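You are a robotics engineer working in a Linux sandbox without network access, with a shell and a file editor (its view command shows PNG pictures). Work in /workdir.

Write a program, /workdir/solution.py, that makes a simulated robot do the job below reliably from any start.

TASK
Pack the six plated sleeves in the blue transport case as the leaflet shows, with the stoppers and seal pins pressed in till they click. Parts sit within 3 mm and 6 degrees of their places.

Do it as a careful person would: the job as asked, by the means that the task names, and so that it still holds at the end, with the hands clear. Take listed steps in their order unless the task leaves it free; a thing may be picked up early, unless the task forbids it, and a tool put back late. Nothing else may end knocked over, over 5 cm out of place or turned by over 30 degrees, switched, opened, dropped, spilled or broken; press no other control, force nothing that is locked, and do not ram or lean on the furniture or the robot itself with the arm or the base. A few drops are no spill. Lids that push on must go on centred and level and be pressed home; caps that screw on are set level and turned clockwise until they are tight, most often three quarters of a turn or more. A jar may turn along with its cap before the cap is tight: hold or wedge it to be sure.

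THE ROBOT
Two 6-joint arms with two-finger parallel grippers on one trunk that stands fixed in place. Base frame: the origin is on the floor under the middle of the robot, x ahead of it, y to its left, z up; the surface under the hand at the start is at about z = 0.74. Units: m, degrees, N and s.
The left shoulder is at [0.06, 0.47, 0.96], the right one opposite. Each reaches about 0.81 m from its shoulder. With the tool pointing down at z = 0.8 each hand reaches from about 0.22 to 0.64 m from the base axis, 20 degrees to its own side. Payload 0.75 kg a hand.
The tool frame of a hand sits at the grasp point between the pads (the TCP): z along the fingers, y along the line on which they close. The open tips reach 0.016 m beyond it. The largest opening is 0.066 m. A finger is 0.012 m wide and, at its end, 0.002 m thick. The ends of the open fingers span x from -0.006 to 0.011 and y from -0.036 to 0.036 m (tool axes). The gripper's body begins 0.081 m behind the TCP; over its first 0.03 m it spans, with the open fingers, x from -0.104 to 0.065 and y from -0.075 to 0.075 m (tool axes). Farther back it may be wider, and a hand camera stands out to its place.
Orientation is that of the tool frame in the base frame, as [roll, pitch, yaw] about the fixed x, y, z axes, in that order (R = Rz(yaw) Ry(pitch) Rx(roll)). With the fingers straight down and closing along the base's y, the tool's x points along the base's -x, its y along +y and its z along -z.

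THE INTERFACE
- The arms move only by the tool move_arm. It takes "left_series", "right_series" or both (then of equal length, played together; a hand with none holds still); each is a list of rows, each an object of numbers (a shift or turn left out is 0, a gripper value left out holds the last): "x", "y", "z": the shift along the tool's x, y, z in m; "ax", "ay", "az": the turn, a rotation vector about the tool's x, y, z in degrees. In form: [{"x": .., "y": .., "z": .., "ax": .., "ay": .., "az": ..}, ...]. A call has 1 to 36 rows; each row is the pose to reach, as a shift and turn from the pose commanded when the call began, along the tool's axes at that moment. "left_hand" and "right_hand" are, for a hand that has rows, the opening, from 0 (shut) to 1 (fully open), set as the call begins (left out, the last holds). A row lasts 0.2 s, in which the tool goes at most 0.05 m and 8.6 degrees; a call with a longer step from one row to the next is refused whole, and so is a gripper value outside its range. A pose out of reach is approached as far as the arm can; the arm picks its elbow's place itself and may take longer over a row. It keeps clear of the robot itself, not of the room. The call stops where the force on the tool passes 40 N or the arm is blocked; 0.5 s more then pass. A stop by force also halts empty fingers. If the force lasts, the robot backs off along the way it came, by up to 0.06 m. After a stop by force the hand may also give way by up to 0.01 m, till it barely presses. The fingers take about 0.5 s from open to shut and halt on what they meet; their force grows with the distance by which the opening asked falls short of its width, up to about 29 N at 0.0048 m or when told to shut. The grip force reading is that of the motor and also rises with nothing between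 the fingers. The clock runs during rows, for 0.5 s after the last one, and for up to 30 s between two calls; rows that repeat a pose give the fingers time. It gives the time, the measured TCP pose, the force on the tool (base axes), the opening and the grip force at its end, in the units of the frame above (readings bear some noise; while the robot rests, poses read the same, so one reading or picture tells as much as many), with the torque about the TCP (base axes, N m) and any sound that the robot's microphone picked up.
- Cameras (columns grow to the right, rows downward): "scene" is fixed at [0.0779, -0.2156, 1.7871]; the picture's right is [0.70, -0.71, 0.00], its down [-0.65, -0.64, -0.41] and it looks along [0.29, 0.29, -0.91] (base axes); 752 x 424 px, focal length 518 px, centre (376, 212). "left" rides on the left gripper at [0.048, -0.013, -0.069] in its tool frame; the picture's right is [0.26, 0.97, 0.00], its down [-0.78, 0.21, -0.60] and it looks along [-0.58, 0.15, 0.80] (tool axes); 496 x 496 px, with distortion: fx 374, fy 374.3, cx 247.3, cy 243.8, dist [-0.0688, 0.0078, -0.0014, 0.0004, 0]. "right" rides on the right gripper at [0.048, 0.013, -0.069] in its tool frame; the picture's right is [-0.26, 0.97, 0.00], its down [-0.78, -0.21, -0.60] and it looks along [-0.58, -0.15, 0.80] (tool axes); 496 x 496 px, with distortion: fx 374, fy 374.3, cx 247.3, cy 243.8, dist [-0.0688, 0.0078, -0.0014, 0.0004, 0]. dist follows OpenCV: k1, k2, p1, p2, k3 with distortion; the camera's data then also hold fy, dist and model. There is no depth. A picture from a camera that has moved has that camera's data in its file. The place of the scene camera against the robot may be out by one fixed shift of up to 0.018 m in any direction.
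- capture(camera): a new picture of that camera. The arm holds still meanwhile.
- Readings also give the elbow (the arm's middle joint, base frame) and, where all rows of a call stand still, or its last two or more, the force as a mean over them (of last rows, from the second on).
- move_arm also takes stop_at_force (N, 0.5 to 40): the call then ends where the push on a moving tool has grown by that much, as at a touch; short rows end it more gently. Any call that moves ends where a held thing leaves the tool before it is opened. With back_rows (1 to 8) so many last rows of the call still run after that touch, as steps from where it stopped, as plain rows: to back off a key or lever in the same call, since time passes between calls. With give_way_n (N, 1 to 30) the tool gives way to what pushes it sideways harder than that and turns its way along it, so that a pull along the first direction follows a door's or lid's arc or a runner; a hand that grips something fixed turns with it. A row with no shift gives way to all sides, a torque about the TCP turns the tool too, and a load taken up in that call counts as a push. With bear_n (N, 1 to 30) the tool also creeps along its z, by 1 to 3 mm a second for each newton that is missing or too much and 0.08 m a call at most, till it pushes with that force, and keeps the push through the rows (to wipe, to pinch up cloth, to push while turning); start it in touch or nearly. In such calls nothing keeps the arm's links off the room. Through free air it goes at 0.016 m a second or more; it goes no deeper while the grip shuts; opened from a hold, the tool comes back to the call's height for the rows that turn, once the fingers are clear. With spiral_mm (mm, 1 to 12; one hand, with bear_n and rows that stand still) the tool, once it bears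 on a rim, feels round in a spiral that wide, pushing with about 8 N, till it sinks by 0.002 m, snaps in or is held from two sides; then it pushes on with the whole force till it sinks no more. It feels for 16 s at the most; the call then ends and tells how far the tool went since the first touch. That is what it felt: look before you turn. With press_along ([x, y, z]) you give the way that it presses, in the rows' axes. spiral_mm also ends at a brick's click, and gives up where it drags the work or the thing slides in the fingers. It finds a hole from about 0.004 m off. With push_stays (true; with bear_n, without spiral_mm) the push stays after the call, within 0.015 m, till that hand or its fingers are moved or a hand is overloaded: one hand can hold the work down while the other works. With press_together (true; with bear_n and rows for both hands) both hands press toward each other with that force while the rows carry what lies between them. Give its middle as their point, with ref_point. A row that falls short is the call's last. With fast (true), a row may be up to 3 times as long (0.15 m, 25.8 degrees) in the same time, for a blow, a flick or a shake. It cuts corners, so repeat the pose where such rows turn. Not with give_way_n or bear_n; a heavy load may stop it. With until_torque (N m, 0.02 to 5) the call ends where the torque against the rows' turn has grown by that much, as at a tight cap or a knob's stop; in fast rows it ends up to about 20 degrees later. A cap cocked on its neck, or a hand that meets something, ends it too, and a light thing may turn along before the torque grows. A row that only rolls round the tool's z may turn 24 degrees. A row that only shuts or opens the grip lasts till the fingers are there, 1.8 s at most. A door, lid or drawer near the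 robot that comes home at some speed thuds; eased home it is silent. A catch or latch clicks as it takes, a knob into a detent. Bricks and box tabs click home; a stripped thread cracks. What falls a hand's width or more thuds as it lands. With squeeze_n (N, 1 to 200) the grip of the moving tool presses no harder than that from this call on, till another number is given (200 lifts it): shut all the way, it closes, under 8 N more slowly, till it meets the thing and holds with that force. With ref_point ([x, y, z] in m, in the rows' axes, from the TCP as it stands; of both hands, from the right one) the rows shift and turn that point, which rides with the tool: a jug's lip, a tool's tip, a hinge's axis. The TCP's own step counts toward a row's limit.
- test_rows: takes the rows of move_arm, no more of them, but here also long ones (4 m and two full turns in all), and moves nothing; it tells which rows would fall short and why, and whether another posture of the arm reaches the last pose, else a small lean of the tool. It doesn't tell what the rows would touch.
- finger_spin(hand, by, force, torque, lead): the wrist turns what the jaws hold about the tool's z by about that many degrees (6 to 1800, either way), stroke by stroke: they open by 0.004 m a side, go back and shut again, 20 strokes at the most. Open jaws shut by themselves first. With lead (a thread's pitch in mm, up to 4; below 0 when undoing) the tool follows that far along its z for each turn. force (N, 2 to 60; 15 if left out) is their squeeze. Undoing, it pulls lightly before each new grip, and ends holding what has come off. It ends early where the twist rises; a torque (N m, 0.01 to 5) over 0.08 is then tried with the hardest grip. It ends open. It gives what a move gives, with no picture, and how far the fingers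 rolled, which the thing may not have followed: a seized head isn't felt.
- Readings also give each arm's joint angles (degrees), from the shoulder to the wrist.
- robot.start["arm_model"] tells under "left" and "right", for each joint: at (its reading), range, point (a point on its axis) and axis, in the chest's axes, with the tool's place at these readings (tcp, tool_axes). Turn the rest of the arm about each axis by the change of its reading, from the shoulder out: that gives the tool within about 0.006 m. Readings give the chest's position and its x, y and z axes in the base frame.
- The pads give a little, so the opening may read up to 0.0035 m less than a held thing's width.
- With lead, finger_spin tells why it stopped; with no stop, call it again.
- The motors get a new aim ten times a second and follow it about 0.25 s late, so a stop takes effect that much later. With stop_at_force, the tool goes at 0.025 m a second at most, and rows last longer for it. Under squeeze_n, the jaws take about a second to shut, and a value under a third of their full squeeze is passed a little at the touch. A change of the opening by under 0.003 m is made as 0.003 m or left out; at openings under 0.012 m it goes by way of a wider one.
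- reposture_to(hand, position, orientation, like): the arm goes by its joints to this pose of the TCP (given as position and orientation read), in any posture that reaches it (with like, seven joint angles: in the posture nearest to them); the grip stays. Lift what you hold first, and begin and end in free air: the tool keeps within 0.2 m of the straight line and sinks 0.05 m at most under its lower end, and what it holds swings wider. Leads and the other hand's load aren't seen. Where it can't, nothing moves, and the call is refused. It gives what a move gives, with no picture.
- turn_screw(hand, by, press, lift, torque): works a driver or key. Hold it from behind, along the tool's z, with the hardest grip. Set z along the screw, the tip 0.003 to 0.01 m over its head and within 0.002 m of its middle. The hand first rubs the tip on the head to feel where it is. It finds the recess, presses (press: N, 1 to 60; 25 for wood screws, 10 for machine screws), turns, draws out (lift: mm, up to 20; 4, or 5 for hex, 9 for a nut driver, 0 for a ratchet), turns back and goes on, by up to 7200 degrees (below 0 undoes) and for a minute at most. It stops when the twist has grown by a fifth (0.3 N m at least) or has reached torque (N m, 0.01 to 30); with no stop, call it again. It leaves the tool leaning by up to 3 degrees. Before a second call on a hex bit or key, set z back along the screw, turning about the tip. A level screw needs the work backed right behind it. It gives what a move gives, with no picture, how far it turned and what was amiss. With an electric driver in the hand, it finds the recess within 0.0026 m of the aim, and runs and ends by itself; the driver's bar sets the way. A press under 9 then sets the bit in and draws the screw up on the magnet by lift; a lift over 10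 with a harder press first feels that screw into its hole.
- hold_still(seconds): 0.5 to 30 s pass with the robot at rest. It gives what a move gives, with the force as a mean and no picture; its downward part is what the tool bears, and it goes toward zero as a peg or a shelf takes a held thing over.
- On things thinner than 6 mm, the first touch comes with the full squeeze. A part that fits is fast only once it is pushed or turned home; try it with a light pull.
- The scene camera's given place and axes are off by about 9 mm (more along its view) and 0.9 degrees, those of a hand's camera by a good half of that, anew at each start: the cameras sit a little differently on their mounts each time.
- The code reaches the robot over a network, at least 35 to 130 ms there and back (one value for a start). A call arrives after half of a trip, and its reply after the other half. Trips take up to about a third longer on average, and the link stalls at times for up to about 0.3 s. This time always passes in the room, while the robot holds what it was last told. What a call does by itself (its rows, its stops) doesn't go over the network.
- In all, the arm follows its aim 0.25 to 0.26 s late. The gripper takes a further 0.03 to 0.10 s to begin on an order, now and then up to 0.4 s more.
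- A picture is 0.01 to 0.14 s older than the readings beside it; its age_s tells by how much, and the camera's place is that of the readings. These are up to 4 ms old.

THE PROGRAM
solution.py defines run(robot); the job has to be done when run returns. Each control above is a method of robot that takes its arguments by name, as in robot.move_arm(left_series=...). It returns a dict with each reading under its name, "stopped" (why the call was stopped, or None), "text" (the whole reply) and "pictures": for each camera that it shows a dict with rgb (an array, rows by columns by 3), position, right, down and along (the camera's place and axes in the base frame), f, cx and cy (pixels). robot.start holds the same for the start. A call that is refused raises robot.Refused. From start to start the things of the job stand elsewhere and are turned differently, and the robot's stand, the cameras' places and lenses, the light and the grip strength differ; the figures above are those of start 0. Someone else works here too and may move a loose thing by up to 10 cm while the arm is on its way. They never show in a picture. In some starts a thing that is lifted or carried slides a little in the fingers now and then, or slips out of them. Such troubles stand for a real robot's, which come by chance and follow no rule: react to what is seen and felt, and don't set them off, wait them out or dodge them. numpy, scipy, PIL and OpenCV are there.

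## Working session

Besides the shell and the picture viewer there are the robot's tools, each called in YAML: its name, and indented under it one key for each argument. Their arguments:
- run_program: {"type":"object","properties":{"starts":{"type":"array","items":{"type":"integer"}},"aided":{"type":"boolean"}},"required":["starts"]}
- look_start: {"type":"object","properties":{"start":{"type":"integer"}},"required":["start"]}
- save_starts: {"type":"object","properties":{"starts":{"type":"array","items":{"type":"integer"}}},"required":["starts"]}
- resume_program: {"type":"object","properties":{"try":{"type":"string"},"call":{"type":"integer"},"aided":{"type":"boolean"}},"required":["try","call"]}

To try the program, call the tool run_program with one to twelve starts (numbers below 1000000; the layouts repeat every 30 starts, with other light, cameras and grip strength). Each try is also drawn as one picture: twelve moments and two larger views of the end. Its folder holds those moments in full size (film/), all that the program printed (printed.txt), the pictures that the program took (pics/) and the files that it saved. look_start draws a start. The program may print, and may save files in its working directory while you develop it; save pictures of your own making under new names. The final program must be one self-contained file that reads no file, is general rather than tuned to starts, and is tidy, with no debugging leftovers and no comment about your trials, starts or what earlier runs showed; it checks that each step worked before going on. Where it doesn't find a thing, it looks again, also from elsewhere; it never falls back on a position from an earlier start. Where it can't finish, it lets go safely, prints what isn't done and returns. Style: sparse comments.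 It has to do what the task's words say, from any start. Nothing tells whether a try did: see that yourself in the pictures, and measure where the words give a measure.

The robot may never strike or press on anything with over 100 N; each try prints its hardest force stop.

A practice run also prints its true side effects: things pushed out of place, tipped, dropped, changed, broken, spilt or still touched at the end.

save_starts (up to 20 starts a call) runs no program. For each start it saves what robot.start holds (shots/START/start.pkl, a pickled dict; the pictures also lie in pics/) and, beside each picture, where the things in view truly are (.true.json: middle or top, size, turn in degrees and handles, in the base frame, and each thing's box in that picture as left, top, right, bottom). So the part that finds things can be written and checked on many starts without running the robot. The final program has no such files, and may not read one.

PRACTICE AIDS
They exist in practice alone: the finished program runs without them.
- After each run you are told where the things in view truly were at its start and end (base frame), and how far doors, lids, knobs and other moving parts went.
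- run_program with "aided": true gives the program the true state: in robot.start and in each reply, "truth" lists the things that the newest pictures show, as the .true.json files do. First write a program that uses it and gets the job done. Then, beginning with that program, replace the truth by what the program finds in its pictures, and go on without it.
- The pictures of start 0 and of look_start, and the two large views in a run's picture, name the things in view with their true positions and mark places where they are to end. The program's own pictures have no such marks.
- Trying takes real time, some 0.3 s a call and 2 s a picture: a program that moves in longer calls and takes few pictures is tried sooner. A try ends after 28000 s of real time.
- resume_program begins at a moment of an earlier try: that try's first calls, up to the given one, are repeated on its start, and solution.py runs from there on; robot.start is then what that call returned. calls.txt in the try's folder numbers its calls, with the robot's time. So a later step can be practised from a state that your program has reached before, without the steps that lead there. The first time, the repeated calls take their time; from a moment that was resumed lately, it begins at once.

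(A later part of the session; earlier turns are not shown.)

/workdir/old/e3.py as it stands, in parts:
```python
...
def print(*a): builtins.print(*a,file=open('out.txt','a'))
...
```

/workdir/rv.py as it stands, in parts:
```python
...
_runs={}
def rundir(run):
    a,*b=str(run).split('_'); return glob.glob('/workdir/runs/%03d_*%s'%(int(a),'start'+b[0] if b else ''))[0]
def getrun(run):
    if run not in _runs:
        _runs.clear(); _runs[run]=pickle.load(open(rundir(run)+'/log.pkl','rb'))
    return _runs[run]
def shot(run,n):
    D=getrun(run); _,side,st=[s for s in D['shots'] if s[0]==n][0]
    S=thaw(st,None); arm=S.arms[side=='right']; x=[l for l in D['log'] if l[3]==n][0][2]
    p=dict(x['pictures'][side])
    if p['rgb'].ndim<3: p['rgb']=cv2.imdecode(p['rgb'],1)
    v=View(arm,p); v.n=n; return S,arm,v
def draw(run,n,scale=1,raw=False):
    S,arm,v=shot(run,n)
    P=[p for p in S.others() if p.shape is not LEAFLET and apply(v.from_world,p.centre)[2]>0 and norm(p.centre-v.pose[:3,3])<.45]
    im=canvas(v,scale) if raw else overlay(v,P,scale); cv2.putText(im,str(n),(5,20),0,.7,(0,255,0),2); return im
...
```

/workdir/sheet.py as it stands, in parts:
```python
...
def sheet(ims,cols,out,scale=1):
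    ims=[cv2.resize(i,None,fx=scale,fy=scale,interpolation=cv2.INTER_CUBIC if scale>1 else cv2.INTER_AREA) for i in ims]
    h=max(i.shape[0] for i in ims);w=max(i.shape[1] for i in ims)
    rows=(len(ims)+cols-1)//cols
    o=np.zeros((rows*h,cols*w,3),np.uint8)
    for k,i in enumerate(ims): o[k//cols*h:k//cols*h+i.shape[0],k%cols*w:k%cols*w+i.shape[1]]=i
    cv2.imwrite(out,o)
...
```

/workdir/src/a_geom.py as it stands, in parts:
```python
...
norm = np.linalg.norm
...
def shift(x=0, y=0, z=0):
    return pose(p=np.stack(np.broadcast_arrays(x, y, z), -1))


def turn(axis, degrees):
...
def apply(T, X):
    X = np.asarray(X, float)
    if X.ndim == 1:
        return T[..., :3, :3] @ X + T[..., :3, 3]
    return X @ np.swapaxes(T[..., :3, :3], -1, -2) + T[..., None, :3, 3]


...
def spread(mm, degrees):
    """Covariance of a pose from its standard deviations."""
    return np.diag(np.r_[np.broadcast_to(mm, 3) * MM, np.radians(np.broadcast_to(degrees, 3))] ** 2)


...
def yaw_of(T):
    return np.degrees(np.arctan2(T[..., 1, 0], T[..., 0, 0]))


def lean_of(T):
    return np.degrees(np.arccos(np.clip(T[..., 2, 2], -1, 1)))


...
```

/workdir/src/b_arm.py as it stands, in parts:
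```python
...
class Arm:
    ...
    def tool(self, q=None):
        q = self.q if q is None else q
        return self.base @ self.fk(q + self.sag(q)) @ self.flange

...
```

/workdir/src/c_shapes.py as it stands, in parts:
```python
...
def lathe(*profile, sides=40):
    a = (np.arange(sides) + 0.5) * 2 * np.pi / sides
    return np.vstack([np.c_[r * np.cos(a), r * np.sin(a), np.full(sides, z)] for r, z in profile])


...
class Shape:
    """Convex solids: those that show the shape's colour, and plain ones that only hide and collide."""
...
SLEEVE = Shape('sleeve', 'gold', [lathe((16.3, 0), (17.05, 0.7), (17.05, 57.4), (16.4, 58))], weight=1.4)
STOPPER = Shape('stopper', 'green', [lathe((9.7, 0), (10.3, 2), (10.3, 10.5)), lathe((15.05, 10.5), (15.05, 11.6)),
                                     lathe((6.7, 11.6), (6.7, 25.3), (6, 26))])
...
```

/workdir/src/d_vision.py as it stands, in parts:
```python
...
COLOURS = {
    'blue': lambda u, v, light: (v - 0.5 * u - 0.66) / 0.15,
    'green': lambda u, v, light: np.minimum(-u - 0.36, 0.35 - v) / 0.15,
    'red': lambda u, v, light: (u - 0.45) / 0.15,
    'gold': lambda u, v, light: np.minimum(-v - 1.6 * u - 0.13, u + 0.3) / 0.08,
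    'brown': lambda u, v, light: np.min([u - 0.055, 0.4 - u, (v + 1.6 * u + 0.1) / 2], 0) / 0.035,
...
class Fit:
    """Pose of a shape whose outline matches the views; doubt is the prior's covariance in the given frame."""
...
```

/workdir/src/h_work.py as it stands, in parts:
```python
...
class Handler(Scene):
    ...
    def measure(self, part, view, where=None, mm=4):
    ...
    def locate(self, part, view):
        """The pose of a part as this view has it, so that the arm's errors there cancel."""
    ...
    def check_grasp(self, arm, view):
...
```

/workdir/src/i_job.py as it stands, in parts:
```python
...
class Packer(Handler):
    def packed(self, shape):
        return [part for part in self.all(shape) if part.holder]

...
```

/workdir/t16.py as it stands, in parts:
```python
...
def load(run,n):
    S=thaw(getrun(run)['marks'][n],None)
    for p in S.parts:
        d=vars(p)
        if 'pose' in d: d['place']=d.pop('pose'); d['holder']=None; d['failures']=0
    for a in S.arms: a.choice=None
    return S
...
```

```bash
cd /workdir && cat > t19.py <<'EOF'
import rv
from rv import *
import re
rv.dbg=lambda *a:None
E=[]
for st in (0,1,2,3,4,8):
    run='21_%d'%st; D=getrun(run); L=open(rundir(run)+'/out.txt').read().split('\n')
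    print('start',st)
    for i,l in enumerate(L):
        m=re.match(r'\s+in hand (\d+) (stopper)',l)
        if m and L[i+1].strip().startswith('measure') and 'off' in L[i+2] and 'settle' in L[i+3] and 'lower' in L[i+4]:
            n=int(m.group(1)); S,arm,v=shot(run,n); T=[l for l in D['log'] if l[3]==n][0][2]['truth']
            S.check_grasp(arm,v); held=arm.load.pose; mid=apply(held,STOPPER.centre)
            sl=min(S.packed(SLEEVE),key=lambda p:norm((p.pose-held)[:2,3]))
            case=S.locate(S.case,v); a=case@sl.place
            fit=S.measure(sl,v,a,1.5); b=fit.pose
            near=lambda name,p:[np.array(t['centre']) for t in T if name in t['name'] and norm(np.array(t['centre'])-p)<.008]
            ts,tl=near('stopper',mid),near('sleeve',sl.centre)
            if not ts or not tl: continue
            az=yaw_of(arm.tool()@turn('y',180)); R=turn('z',-az)[:3,:3]
            e=[R@((ts[0]-tl[0])-(mid-apply(w,[0,0,.058])+[0,0,.029]))*1e3 for w in (a,b)]
            j=i+4
            while 'lower' in L[j]: j+=1
            ok='TROUBLE' not in ' '.join(L[j:j+2])
            E.append(np.r_[e[0],e[1]])
            print(n,arm.side[0],'tilt %3.0f'%(180-lean_of(arm.tool())),'OK ' if ok else 'BAD','by case',e[0].round(1),'by sleeve',e[1].round(1),fit.hits,fit.sought)
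print(np.mean(E,0),np.std(E,0))
EOF
python3 t19.py
```

```text
start 0
456 l tilt  10 OK  by case [-0.8 -0.8  0.5] by sleeve [-0.8 -0.8  0.1] 12 33
557 l tilt  19 OK  by case [-0.2 -0.2 -0.6] by sleeve [-0.8 -0.2 -0.1] 31 47
590 l tilt  15 BAD by case [0.1 0.1 0.2] by sleeve [0.1 0.1 0.2] 7 17
601 l tilt  16 OK  by case [-0.7 -0.3 -0.4] by sleeve [-0.6 -0.2 -0.4] 4 15
637 l tilt  19 OK  by case [-0.3  0.2 -0.3] by sleeve [-0.1  0.4  0.1] 28 42
673 r tilt  29 OK  by case [-0.3 -0.5 -1. ] by sleeve [-0.  -0.5 -0.9] 17 31
start 1
464 r tilt  25 BAD by case [ 1.   1.3 -0.4] by sleeve [ 2.   0.7 -0.4] 15 39
473 r tilt  24 OK  by case [0.5 1.3 0.4] by sleeve [-0.2  0.4  0.5] 31 57
511 r tilt  32 OK  by case [-1.3  1.1  0.1] by sleeve [-0.5  0.5  0.1] 10 30
555 r tilt  34 OK  by case [-0.1  0.1 -0.1] by sleeve [-0.8  0.4  0.4] 41 61
624 r tilt  37 OK  by case [-0.8  0.6  0.1] by sleeve [-2.3  0.4  0.8] 32 56
681 l tilt   6 BAD by case [-1.  -0.5  0.4] by sleeve [-0.3  0.1  1. ] 35 51
692 l tilt   6 OK  by case [-1.1 -0.6  0.7] by sleeve [-0.7  0.   1.5] 35 48
start 2
473 l tilt  19 OK  by case [0.1 0.3 0.3] by sleeve [ 0.7 -0.3  0.3] 7 12
517 r tilt  30 BAD by case [ 2.7  2.8 -0.5] by sleeve [ 2.7  2.8 -0.5] 0 0
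524 r tilt  29 BAD by case [ 1.5  1.3 -1.3] by sleeve [ 1.5  1.3 -1.3] 0 0
533 r tilt  29 BAD by case [ 0.3  1.2 -0.7] by sleeve [ 0.3  1.2 -0.7] 0 6
542 r tilt  29 BAD by case [ 0.2  1.5 -0.7] by sleeve [ 0.2  1.5 -0.7] 0 5
558 r tilt  29 OK  by case [ 0.5  0.5 -1. ] by sleeve [ 0.5  0.5 -1. ] 0 5
593 l tilt  29 OK  by case [-0.7 -0.9  0.3] by sleeve [-0.2 -0.6 -0.2] 35 53
669 r tilt  45 OK  by case [-0.   1.3 -0.8] by sleeve [-0.3  0.  -1. ] 26 43
713 l tilt  44 OK  by case [-1.5 -1.8 -0.6] by sleeve [-1.5 -0.9 -0.6] 5 7
start 3
484 r tilt  11 OK  by case [ 0.8  0.1 -0.1] by sleeve [ 1.7  0.1 -0.1] 9 26
521 r tilt  20 OK  by case [-0.1  1.1 -0.5] by sleeve [ 0.1  0.3 -1.1] 23 43
564 r tilt  16 BAD by case [ 1.   0.4 -0.8] by sleeve [ 0.7 -0.4 -0.8] 6 25
575 r tilt  18 BAD by case [ 1.5  1.  -0.1] by sleeve [ 2.3  0.6 -0.1] 8 22
583 r tilt  17 BAD by case [1.2 1.2 0.1] by sleeve [1.6 0.7 0.1] 6 23
591 r tilt  17 BAD by case [ 0.2  0.2 -0.6] by sleeve [ 0.2 -0.5 -0.6] 5 23
604 r tilt  18 BAD by case [ 0.6 -0.1 -0.4] by sleeve [-0.1  0.1 -0.9] 20 41
618 r tilt  17 BAD by case [-0.   0.3 -0.7] by sleeve [-0.3 -0.4 -0.7] 5 23
627 r tilt  17 BAD by case [ 0.2  0.7 -0.3] by sleeve [ 0.8  0.1 -0.3] 7 22
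637 r tilt  17 OK  by case [ 0.1 -0.7 -0.5] by sleeve [-0.1 -0.6 -1.1] 14 38
681 r tilt  15 OK  by case [-0.9  0.9  0.1] by sleeve [-0.6  0.3  0.1] 5 25
728 l tilt  15 OK  by case [0.5 0.8 0.2] by sleeve [1.  0.3 0.1] 18 48
start 4
461 l tilt   5 OK  by case [-0.4 -0.5  0. ] by sleeve [-0.5 -0.5  0. ] 14 30
500 r tilt  15 OK  by case [ 0.3 -0.  -0.4] by sleeve [ 0.7  0.4 -0.4] 5 21
540 r tilt  25 OK  by case [-0.3  0.3 -0.7] by sleeve [-0.3  0.2 -0.9] 15 34
578 r tilt  20 BAD by case [ 0.7  1.4 -0.9] by sleeve [ 0.9  1.1 -0.9] 4 18
588 r tilt  20 BAD by case [ 0.4  0.1 -1.5] by sleeve [ 0.6  0.5 -1.5] 3 18
597 r tilt  21 BAD by case [ 1.2  0.4 -0.4] by sleeve [ 1.2  0.8 -0.4] 4 16
605 r tilt  21 BAD by case [ 1.1  0.5 -0.8] by sleeve [ 1.2  1.  -0.8] 3 17
614 r tilt  22 BAD by case [ 0.7  0.8 -0.7] by sleeve [ 0.9  1.3 -0.7] 6 18
628 r tilt  22 BAD by case [ 0.6  0.4 -1.2] by sleeve [ 0.4 -0.8 -1.7] 19 36
635 r tilt  22 BAD by case [ 1.   0.3 -0.9] by sleeve [ 1.3  0.5 -0.9] 1 16
644 r tilt  21 BAD by case [ 1.4  0.7 -1.1] by sleeve [ 1.4  0.6 -1.1] 4 17
652 r tilt  21 OK  by case [ 0.1  1.1 -1.3] by sleeve [ 0.3  1.4 -1.3] 2 17
start 8
473 l tilt  20 BAD by case [ 0.7  0.7 -0.8] by sleeve [-0.9 -0.1 -0.8] 40 66
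482 l tilt  21 OK  by case [ 1.7  0.7 -0.1] by sleeve [ 0.7 -0.  -0. ] 45 67
523 r tilt  15 OK  by case [ 0.2  0.2 -0. ] by sleeve [-0.4 -0.9 -0.5] 29 59
560 r tilt  20 BAD by case [ 1.1  1.1 -0.4] by sleeve [-0.8  0.6 -1.3] 40 55
572 r tilt  21 BAD by case [2.4 0.7 0. ] by sleeve [ 0.5  0.3 -0.9] 44 55
584 r tilt  21 BAD by case [ 1.5  0.9 -0.7] by sleeve [-0.4  0.4 -1.3] 36 55
593 r tilt  22 BAD by case [ 0.9  0.  -0.4] by sleeve [-0.4 -0.4 -1.6] 40 53
601 r tilt  21 BAD by case [0.1 0.4 0.5] by sleeve [-0.8 -0.  -0.3] 36 55
609 r tilt  22 BAD by case [ 0.5  0.4 -0.3] by sleeve [-0.3 -0.1 -1. ] 37 53
617 r tilt  21 OK  by case [ 1.6  0.5 -0.3] by sleeve [ 0.7  0.1 -1. ] 41 56
653 r tilt  30 OK  by case [ 1.1  1.8 -1. ] by sleeve [-0.7 -0.5 -0.4] 40 59
[ 0.38  0.47 -0.39  0.21  0.23 -0.49] [0.87 0.75 0.51 0.94 0.68 0.64]
```

```bash
cd /workdir && python3 - <<'EOF'
from rv import *
ims=[]
for run,n in (('21_4',578),('21_0',590),('21_0',495),('21_1',464),('21_1',681),('21_1',624)):
    im=draw(run,n,2,True); ims.append(im[60:660,200:900])
sheet(ims,3,'v/a.png',0.9)
EOF
```

```text
(no output)
```

View /workdir/v/a.png

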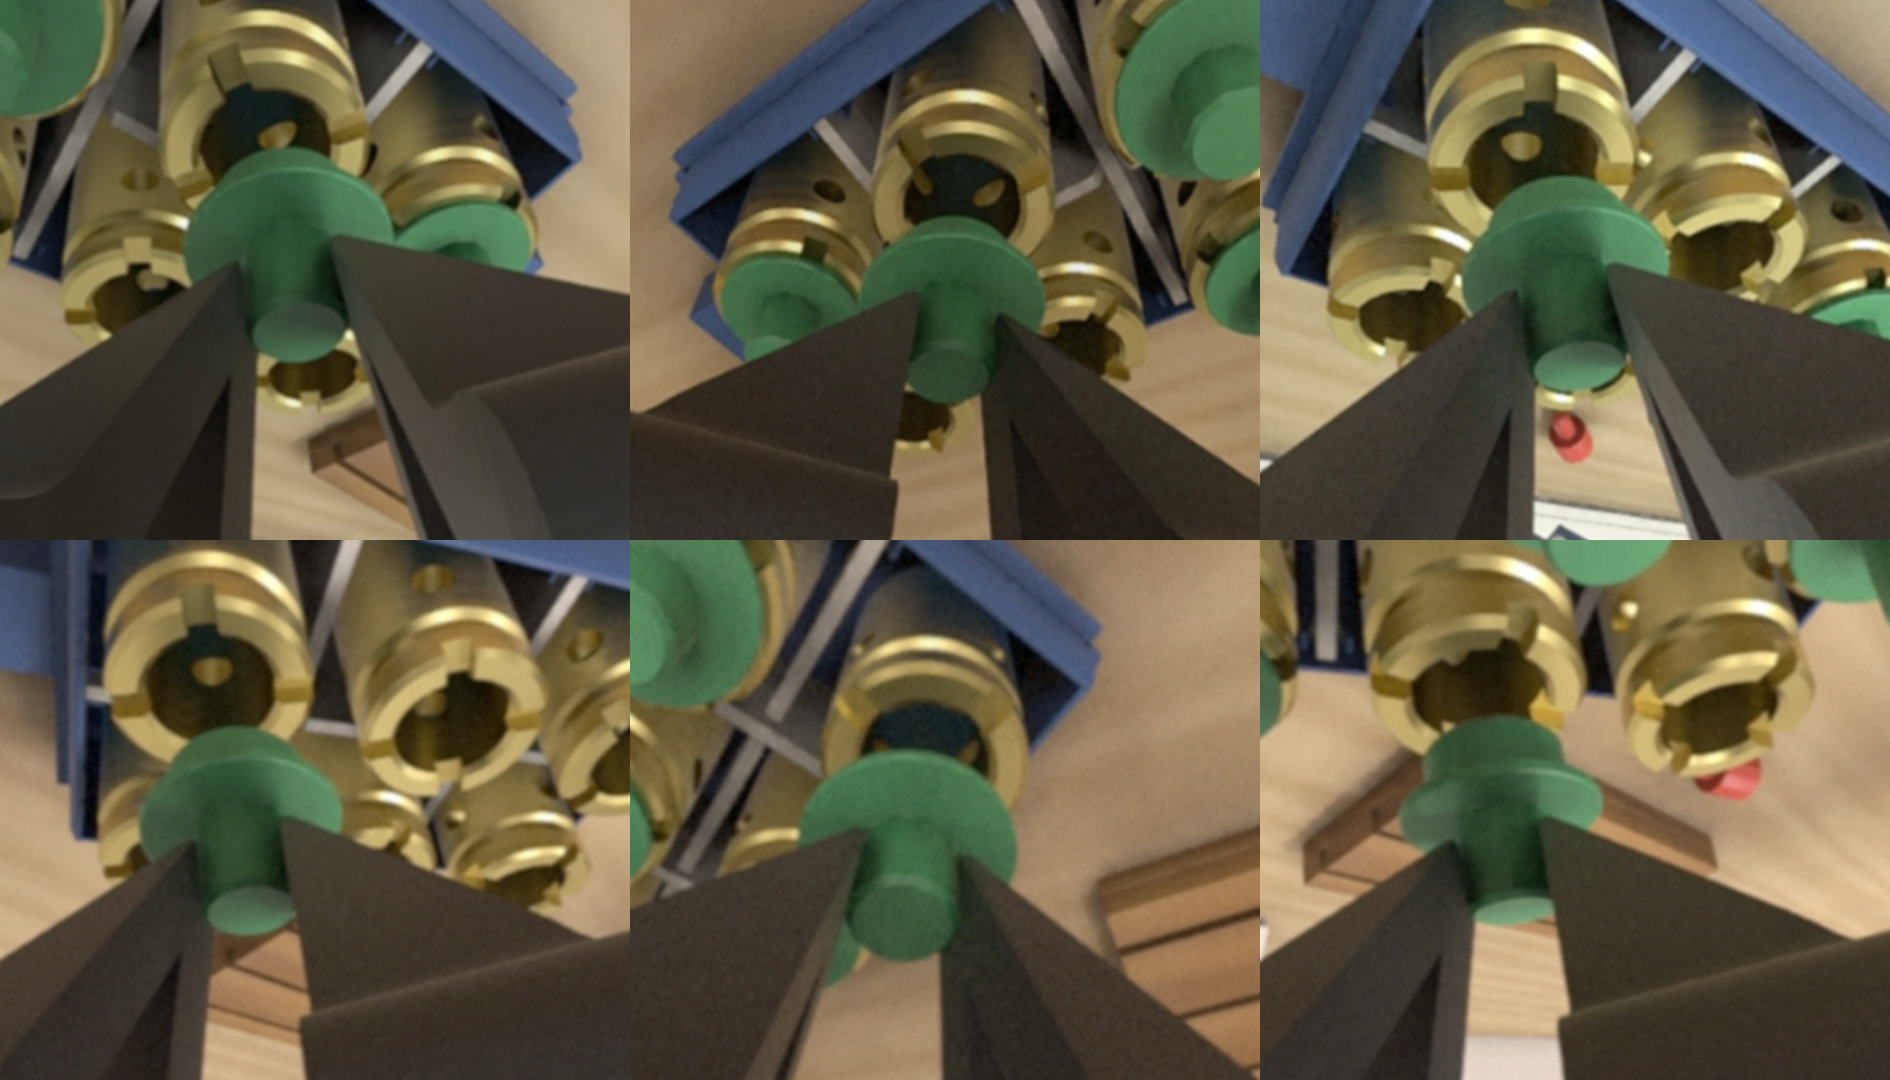

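```bash
cd /workdir && cat > t20.py <<'EOF'
import rv
from rv import *
import re,os
rv.dbg=lambda *a:None
if not os.path.exists('/tmp/t20.pkl'):
  data=[]
  for st in (0,1,2,3,4,8):
    run='21_%d'%st; D=getrun(run); L=open(rundir(run)+'/out.txt').read().split('\n')
    for i,l in enumerate(L):
        m=re.match(r'\s+in hand (\d+) (stopper)',l)
        if m and L[i+1].strip().startswith('measure') and 'off' in L[i+2] and 'settle' in L[i+3] and 'lower' in L[i+4]:
            n=int(m.group(1)); j=i+4
            while 'lower' in L[j]: j+=1
            data.append((st,n,'TROUBLE' not in ' '.join(L[j:j+2]),[s for s in D['shots'] if s[0]==n][0],[l for l in D['log'] if l[3]==n][0]))
  pickle.dump(data,open('/tmp/t20.pkl','wb'))
data=pickle.load(open('/tmp/t20.pkl','rb'))
def load():
  for st,n,ok,sh,lg in data:
    rv._runs.clear(); rv._runs['x']=dict(shots=[sh],log=[lg]); S,arm,v=shot('x',n)
    S.check_grasp(arm,v); held=arm.load.pose
    sl=min(S.packed(SLEEVE),key=lambda p:norm((p.pose-held)[:2,3]))
    case=S.locate(S.case,v); yield st,n,ok,S,arm,v,held,sl,case@sl.place,lg[2]['truth']
COLOURS['dark']=lambda u,v,light:(0.33-light)/0.1
if __name__=='__main__':
  C=list(load())
  for r in (11,11.5,12,12.5):
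    BORE=Shape('bore','dark',[lathe((r,57.9),(r,58))]); E=[];H=[];Z=[]
    for st,n,ok,S,arm,v,held,sl,a,T in C:
        mid=apply(held,STOPPER.centre)
        fit=Fit(BORE,a,[v],[arm.load],shift(*apply(a,BORE.centre)),spread((2,2,1),(.4,.4,.01)),(12,6,3,3),spread(0,0)); b=fit.pose
        near=lambda name,p:[np.array(t['centre']) for t in T if name in t['name'] and norm(np.array(t['centre'])-p)<.008]
        ts,tl=near('stopper',mid),near('sleeve',sl.centre); H.append((fit.hits,fit.sought)); Z.append(fit.change[2]*1e3)
        if not ts or not tl: continue
        az=yaw_of(arm.tool()@turn('y',180)); R=turn('z',-az)[:3,:3]
        e=[R@((ts[0]-tl[0])-(mid-apply(w,[0,0,.058])+[0,0,.029]))*1e3 for w in (a,b)]; E.append(np.r_[e[0],e[1]])
        if r==float(sys.argv[1]): print(st,n,arm.side[0],'tilt %3.0f'%(180-lean_of(arm.tool())),'OK ' if ok else 'BAD','by case',e[0].round(1),'by bore',e[1].round(1),fit.hits,fit.sought)
    print(r,np.mean(H,0),np.mean(Z).round(2),np.mean(E,0),np.std(E,0))
EOF
python3 t20.py 11.5
```

```text
11 [26.02 34.95] -0.36 [ 0.38  0.47 -0.39 -0.65  0.02 -0.76] [0.87 0.75 0.51 0.57 0.45 0.55]
0 456 l tilt  10 OK  by case [-0.8 -0.8  0.5] by bore [-1.2 -0.6  0.2] 20 29
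0 557 l tilt  19 OK  by case [-0.2 -0.2 -0.6] by bore [-0.3  0.1 -0.9] 19 31
0 590 l tilt  15 BAD by case [0.1 0.1 0.2] by bore [-0.1 -0.3 -0.2] 23 32
0 601 l tilt  16 OK  by case [-0.7 -0.3 -0.4] by bore [-0.8 -0.4 -0.7] 20 29
0 637 l tilt  19 OK  by case [-0.3  0.2 -0.3] by bore [ 0.1  0.4 -0.6] 19 32
0 673 r tilt  29 OK  by case [-0.3 -0.5 -1. ] by bore [-0.2 -0.3 -1.4] 14 36
1 464 r tilt  25 BAD by case [ 1.   1.3 -0.4] by bore [ 0.4  0.6 -1. ] 20 41
1 473 r tilt  24 OK  by case [0.5 1.3 0.4] by bore [ 0.3  0.3 -0. ] 20 38
1 511 r tilt  32 OK  by case [-1.3  1.1  0.1] by bore [-0.8  0.2 -0. ] 17 35
1 555 r tilt  34 OK  by case [-0.1  0.1 -0.1] by bore [-0.1  0.  -0.6] 17 38
1 624 r tilt  37 OK  by case [-0.8  0.6  0.1] by bore [-0.7  0.2 -0.3] 15 35
1 681 l tilt   6 BAD by case [-1.  -0.5  0.4] by bore [-0.3 -0.1  0.3] 23 27
1 692 l tilt   6 OK  by case [-1.1 -0.6  0.7] by bore [-0.6  0.1  0.6] 21 27
2 473 l tilt  19 OK  by case [0.1 0.3 0.3] by bore [0.2 0.1 0. ] 17 32
2 517 r tilt  30 BAD by case [ 2.7  2.8 -0.5] by bore [ 0.8  1.  -1.6] 20 39
2 524 r tilt  29 BAD by case [ 1.5  1.3 -1.3] by bore [ 0.5  0.1 -2.3] 20 38
2 533 r tilt  29 BAD by case [ 0.3  1.2 -0.7] by bore [-0.3 -0.2 -1.6] 23 41
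2 542 r tilt  29 BAD by case [ 0.2  1.5 -0.7] by bore [-0.5  0.1 -1.4] 20 38
2 558 r tilt  29 OK  by case [ 0.5  0.5 -1. ] by bore [-0.2 -0.8 -1.7] 18 37
2 593 l tilt  29 OK  by case [-0.7 -0.9  0.3] by bore [-0.8 -0.6 -0.1] 17 34
2 669 r tilt  45 OK  by case [-0.   1.3 -0.8] by bore [ 0.   0.2 -1.5] 21 50
2 713 l tilt  44 OK  by case [-1.5 -1.8 -0.6] by bore [-1.3 -0.4 -0.9] 18 38
3 484 r tilt  11 OK  by case [ 0.8  0.1 -0.1] by bore [-0.3 -0.5 -0.5] 19 34
3 521 r tilt  20 OK  by case [-0.1  1.1 -0.5] by bore [ 0.1  0.8 -1. ] 24 40
3 564 r tilt  16 BAD by case [ 1.   0.4 -0.8] by bore [ 0.  -0.8 -1.2] 18 37
3 575 r tilt  18 BAD by case [ 1.5  1.  -0.1] by bore [ 0.9  0.  -1. ] 20 43
3 583 r tilt  17 BAD by case [1.2 1.2 0.1] by bore [ 0.6  0.3 -0.3] 19 36
3 591 r tilt  17 BAD by case [ 0.2  0.2 -0.6] by bore [-0.3 -0.5 -1. ] 22 37
3 604 r tilt  18 BAD by case [ 0.6 -0.1 -0.4] by bore [ 0.2  0.2 -0.9] 18 38
3 618 r tilt  17 BAD by case [-0.   0.3 -0.7] by bore [-0.3 -0.5 -1.3] 19 40
3 627 r tilt  17 BAD by case [ 0.2  0.7 -0.3] by bore [ 0.1  0.  -0.8] 17 40
3 637 r tilt  17 OK  by case [ 0.1 -0.7 -0.5] by bore [-0.1 -0.5 -1.1] 16 38
3 681 r tilt  15 OK  by case [-0.9  0.9  0.1] by bore [-0.7  0.2 -0.2] 20 32
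3 728 l tilt  15 OK  by case [0.5 0.8 0.2] by bore [0.  0.5 0. ] 20 28
4 461 l tilt   5 OK  by case [-0.4 -0.5  0. ] by bore [-0.4 -0.7 -0. ] 21 24
4 500 r tilt  15 OK  by case [ 0.3 -0.  -0.4] by bore [-0.4  0.6 -0.7] 21 30
4 540 r tilt  25 OK  by case [-0.3  0.3 -0.7] by bore [-0.1  0.1 -1.2] 21 39
4 578 r tilt  20 BAD by case [ 0.7  1.4 -0.9] by bore [ 0.1  0.6 -1.3] 21 33
4 588 r tilt  20 BAD by case [ 0.4  0.1 -1.5] by bore [ 0.2 -0.6 -1.8] 21 33
4 597 r tilt  21 BAD by case [ 1.2  0.4 -0.4] by bore [ 0.8 -0.6 -0.9] 22 37
4 605 r tilt  21 BAD by case [ 1.1  0.5 -0.8] by bore [ 0.7 -0.5 -1.2] 20 37
4 614 r tilt  22 BAD by case [ 0.7  0.8 -0.7] by bore [ 0.5 -0.1 -1. ] 21 35
4 628 r tilt  22 BAD by case [ 0.6  0.4 -1.2] by bore [ 0.5 -0.4 -1.7] 19 38
4 635 r tilt  22 BAD by case [ 1.   0.3 -0.9] by bore [ 1.1 -0.5 -1.4] 21 38
4 644 r tilt  21 BAD by case [ 1.4  0.7 -1.1] by bore [ 1.4 -0.2 -1.4] 20 32
4 652 r tilt  21 OK  by case [ 0.1  1.1 -1.3] by bore [ 0.6  0.5 -1.6] 21 34
8 473 l tilt  20 BAD by case [ 0.7  0.7 -0.8] by bore [-0.6  0.2 -1.4] 22 36
8 482 l tilt  21 OK  by case [ 1.7  0.7 -0.1] by bore [ 1.1  0.3 -0.6] 21 36
8 523 r tilt  15 OK  by case [ 0.2  0.2 -0. ] by bore [-0.3 -0.7 -0.4] 17 34
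8 560 r tilt  20 BAD by case [ 1.1  1.1 -0.4] by bore [-0.4  1.  -1.1] 25 39
8 572 r tilt  21 BAD by case [2.4 0.7 0. ] by bore [ 0.7  0.5 -0.5] 21 37
8 584 r tilt  21 BAD by case [ 1.5  0.9 -0.7] by bore [ 0.   0.6 -1.3] 21 38
8 593 r tilt  22 BAD by case [ 0.9  0.  -0.4] by bore [-0.3 -0.  -1. ] 25 40
8 601 r tilt  21 BAD by case [0.1 0.4 0.5] by bore [-0.8  0.4  0.1] 19 36
8 609 r tilt  22 BAD by case [ 0.5  0.4 -0.3] by bore [-0.1  0.3 -0.9] 21 40
8 617 r tilt  21 OK  by case [ 1.6  0.5 -0.3] by bore [ 1.   0.5 -0.8] 24 35
8 653 r tilt  30 OK  by case [ 1.1  1.8 -1. ] by bore [ 0.1 -0.4 -1.4] 20 42
11.5 [19.81 35.86] -0.45 [ 0.38  0.47 -0.39 -0.01  0.   -0.85] [0.87 0.75 0.51 0.59 0.46 0.61]
12 [17.14 36.76] -0.26 [ 0.38  0.47 -0.39  0.44 -0.04 -0.66] [0.87 0.75 0.51 0.6  0.49 0.56]
12.5 [15.73 37.87] -0.08 [ 0.38  0.47 -0.39  0.87 -0.02 -0.48] [0.87 0.75 0.51 0.63 0.54 0.53]
```

```bash
cd /workdir && cat > t21.py <<'EOF'
from t20 import *
C=list(load())
for r in (10.2,10.5,10.8):
  for z in (56.5,57,57.5,58):
    BORE=Shape('bore','dark',[lathe((r,z-.1),(r,z))]); E=[];H=[];Z=[]
    for st,n,ok,S,arm,v,held,sl,a,T in C:
        mid=apply(held,STOPPER.centre)
        fit=Fit(BORE,a,[v],[arm.load],shift(*apply(a,BORE.centre)),spread((2,2,1),(.4,.4,.01)),(12,6,3,3),spread(0,0)); b=fit.pose
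        near=lambda name,p:[np.array(t['centre']) for t in T if name in t['name'] and norm(np.array(t['centre'])-p)<.008]
        ts,tl=near('stopper',mid),near('sleeve',sl.centre); H.append((fit.hits,fit.sought)); Z.append(fit.change[2]*1e3)
        if not ts or not tl: continue
        az=yaw_of(arm.tool()@turn('y',180)); R=turn('z',-az)[:3,:3]
        E.append(R@((ts[0]-tl[0])-(mid-apply(b,[0,0,.058])+[0,0,.029]))*1e3)
    print(r,z,np.mean(H,0),np.min(H,0),np.mean(Z).round(2),np.mean(E,0),np.std(E,0))
EOF
python3 t21.py
```

```text
10.2 56.5 [16.48 33.3 ] [ 7 22] 0.2 [-0.93  0.14 -0.19] [0.6  0.7  0.51]
10.2 57 [16.95 33.4 ] [ 9 22] 0.16 [-1.21  0.11 -0.22] [0.56 0.7  0.52]
10.2 57.5 [17.29 33.37] [ 8 22] 0.13 [-1.51  0.11 -0.25] [0.58 0.7  0.52]
10.2 58 [18.08 33.44] [10 22] 0.09 [-1.75  0.14 -0.28] [0.72 0.69 0.52]
10.5 56.5 [20.63 33.78] [12 22] 0.3 [-0.7   0.07 -0.08] [0.57 0.52 0.5 ]
10.5 57 [21.17 33.86] [14 22] 0.24 [-0.97  0.07 -0.14] [0.57 0.53 0.5 ]
10.5 57.5 [22.24 34.03] [14 22] 0.16 [-1.23  0.09 -0.22] [0.57 0.54 0.52]
10.5 58 [22.9  34.13] [14 23] 0.07 [-1.48  0.11 -0.3 ] [0.57 0.55 0.54]
10.8 56.5 [24.98 34.33] [14 22] 0.18 [-0.29  0.01 -0.22] [0.56 0.44 0.54]
10.8 57 [25.17 34.37] [13 23] 0.09 [-0.54  0.02 -0.31] [0.55 0.44 0.54]
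10.8 57.5 [25.49 34.56] [17 23] -0.02 [-0.79  0.03 -0.41] [0.56 0.46 0.52]
10.8 58 [25.79 34.56] [17 23] -0.13 [-1.03  0.05 -0.52] [0.58 0.47 0.53]
```

```bash
cd /workdir && cat lay.py mkscenes.py load.py t14.py t16.py; ls shots | tr '\n' ' '; ls /tmp/*.pkl
```

```text
import json,glob,numpy as np
def things(s):
    out=[]
    for c in('scene','left','right'):
        for t in json.load(open(f'shots/{s}/pics/000_{c}.true.json'))['things']:
            if not any(t['name']==o['name'] and t['centre']==o['centre'] for o in out): out.append(t)
    return out
if __name__=='__main__':
  for s in range(30):
    T=things(s); f=lambda n:' '.join('(%.2f %.2f %d)'%(t['centre'][0],t['centre'][1],t['yaw']) for t in T if t['name']==n)
    r=lambda n:max([min(np.hypot(t['centre'][0]-.06,t['centre'][1]-.47*g) for g in(1,-1)) for t in T if t['name']==n] or [0])
    print(s,'case',f('transport case'),'long',f('long divider'),'hood',f('clear hood'),'maxr sl %.2f st %.2f'%(r('plated sleeve'),r('green stopper')))
# offline layouts from the truth files (pins / block / leaflet are guessed)
from lay import things
import numpy as np
def layout(s,g):
    T=things(s); P=[]; Part,on_table=g['Part'],g['on_table']; rng=np.random.default_rng(s)
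    M={'transport case':'CASE','long divider':'LONG','short divider':'SHORT','plated sleeve':'SLEEVE','green stopper':'STOPPER','clear hood':'HOOD'}
    for t in T:
        if t['name'] in M and abs(t['centre'][1])<.68: P.append(Part(g[M[t['name']]],on_table(*t['centre'][:2],t['yaw'] if 'sleeve' not in t['name'] and 'stop' not in t['name'] else 0,t['foot_top_z'][0]-.74)))
    return P,T
if __name__=='__main__':
    for s in range(30): print(s,[(t['name'],t['centre'][:2],t['yaw']) for t in things(s) if t['name'] not in('transport case','long divider','short divider','plated sleeve','green stopper','clear hood')])
import pickle,types,sys
def src(*names):
    return '\n'.join(open(f'/workdir/src/{n}.py').read() for n in names)
from rv import *
from scipy.optimize import minimize
V=[shot('18_0',n) for n in (718,720,728)]
D=getrun('18_0'); print([t for t in D['log'][0][2]['truth'] if 'hood' in t['name']] if isinstance(D['log'][0][2]['truth'],list) else D['log'][0][2]['truth'].keys())
def mk(x): return Shape('hood','blue',[rounded(x[0],x[1],(x[2],x[3]),x[4]),*mirrored(box((73, 109.3), 11.6, (0, 3.7)), 0),*mirrored(box((73, 75), 11.6, (0, 18)), 0)], [box(73.2, 50.3, (0, 64.5))])
def cost(x,show=False):
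    sh=mk(x); c=0
    for S,arm,v in V:
        h=S.all(HOOD)[0]; sd=spread((4,4,1.),(.4,.4,3)) if arm.load is None else spread(2,2)
        f=Fit(sh,h.pose,[v],[],shift(*h.centre),sd,(8,4,3),spread(0,0))
        X,N,e,n=v.edges(sh,f.pose,[],3); m=(N*v.pixels(apply(v.from_world@f.pose,X))).sum(1)-e
        c+=np.log(1+m**2/.25).mean()+.02*f.change@np.linalg.inv(sd)@f.change
        if show: print(f.hits,f.sought,pr(twist(f.change)),m.std().round(2),np.median(abs(m)).round(2))
    return c
for x in ([34.4,7.1,65.3,87.8,.01],[35,8,64,88,2],[35,8,64,88,3],[35,8,62,88,3],[35,8,64,88,4],[35,8,64,89,3]): print(x,cost(x,True))
r=minimize(cost,[35,8,64,88,3],method='Nelder-Mead',options=dict(maxfev=150,initial_simplex=np.array([35,8,64,88,3])+np.vstack([np.zeros(5),np.eye(5)*.6]))); print(r.x,cost(r.x,True))
from rv import *
import time
# old-format state -> new
def load(run,n):
    S=thaw(getrun(run)['marks'][n],None)
    for p in S.parts:
        d=vars(p)
        if 'pose' in d: d['place']=d.pop('pose'); d['holder']=None; d['failures']=0
    for a in S.arms: a.choice=None
    return S
for run in('18_0','18_8'):
    S=load(run,min(getrun(run)['marks'])); t=time.time(); print(S.case.pose[:2,3],yaw_of(S.case.pose)); S.better_place(); print(time.time()-t)
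    m=plan(S.arms,S.all(LONG)[0],[S.case.pose@seats(LONG)[0]],S.terrain(S.all(LONG)[0])); print(m and m.cost)
import cProfile,pstats
cProfile.run('S.better_place()','/tmp/p'); pstats.Stats('/tmp/p').sort_stats('cumtime').print_stats(14)
0 1 10 11 12 13 14 15 16 17 18 19 2 20 21 22 23 24 25 26 27 28 29 3 4 5 6 7 8 9 /tmp/t20.pkl
```

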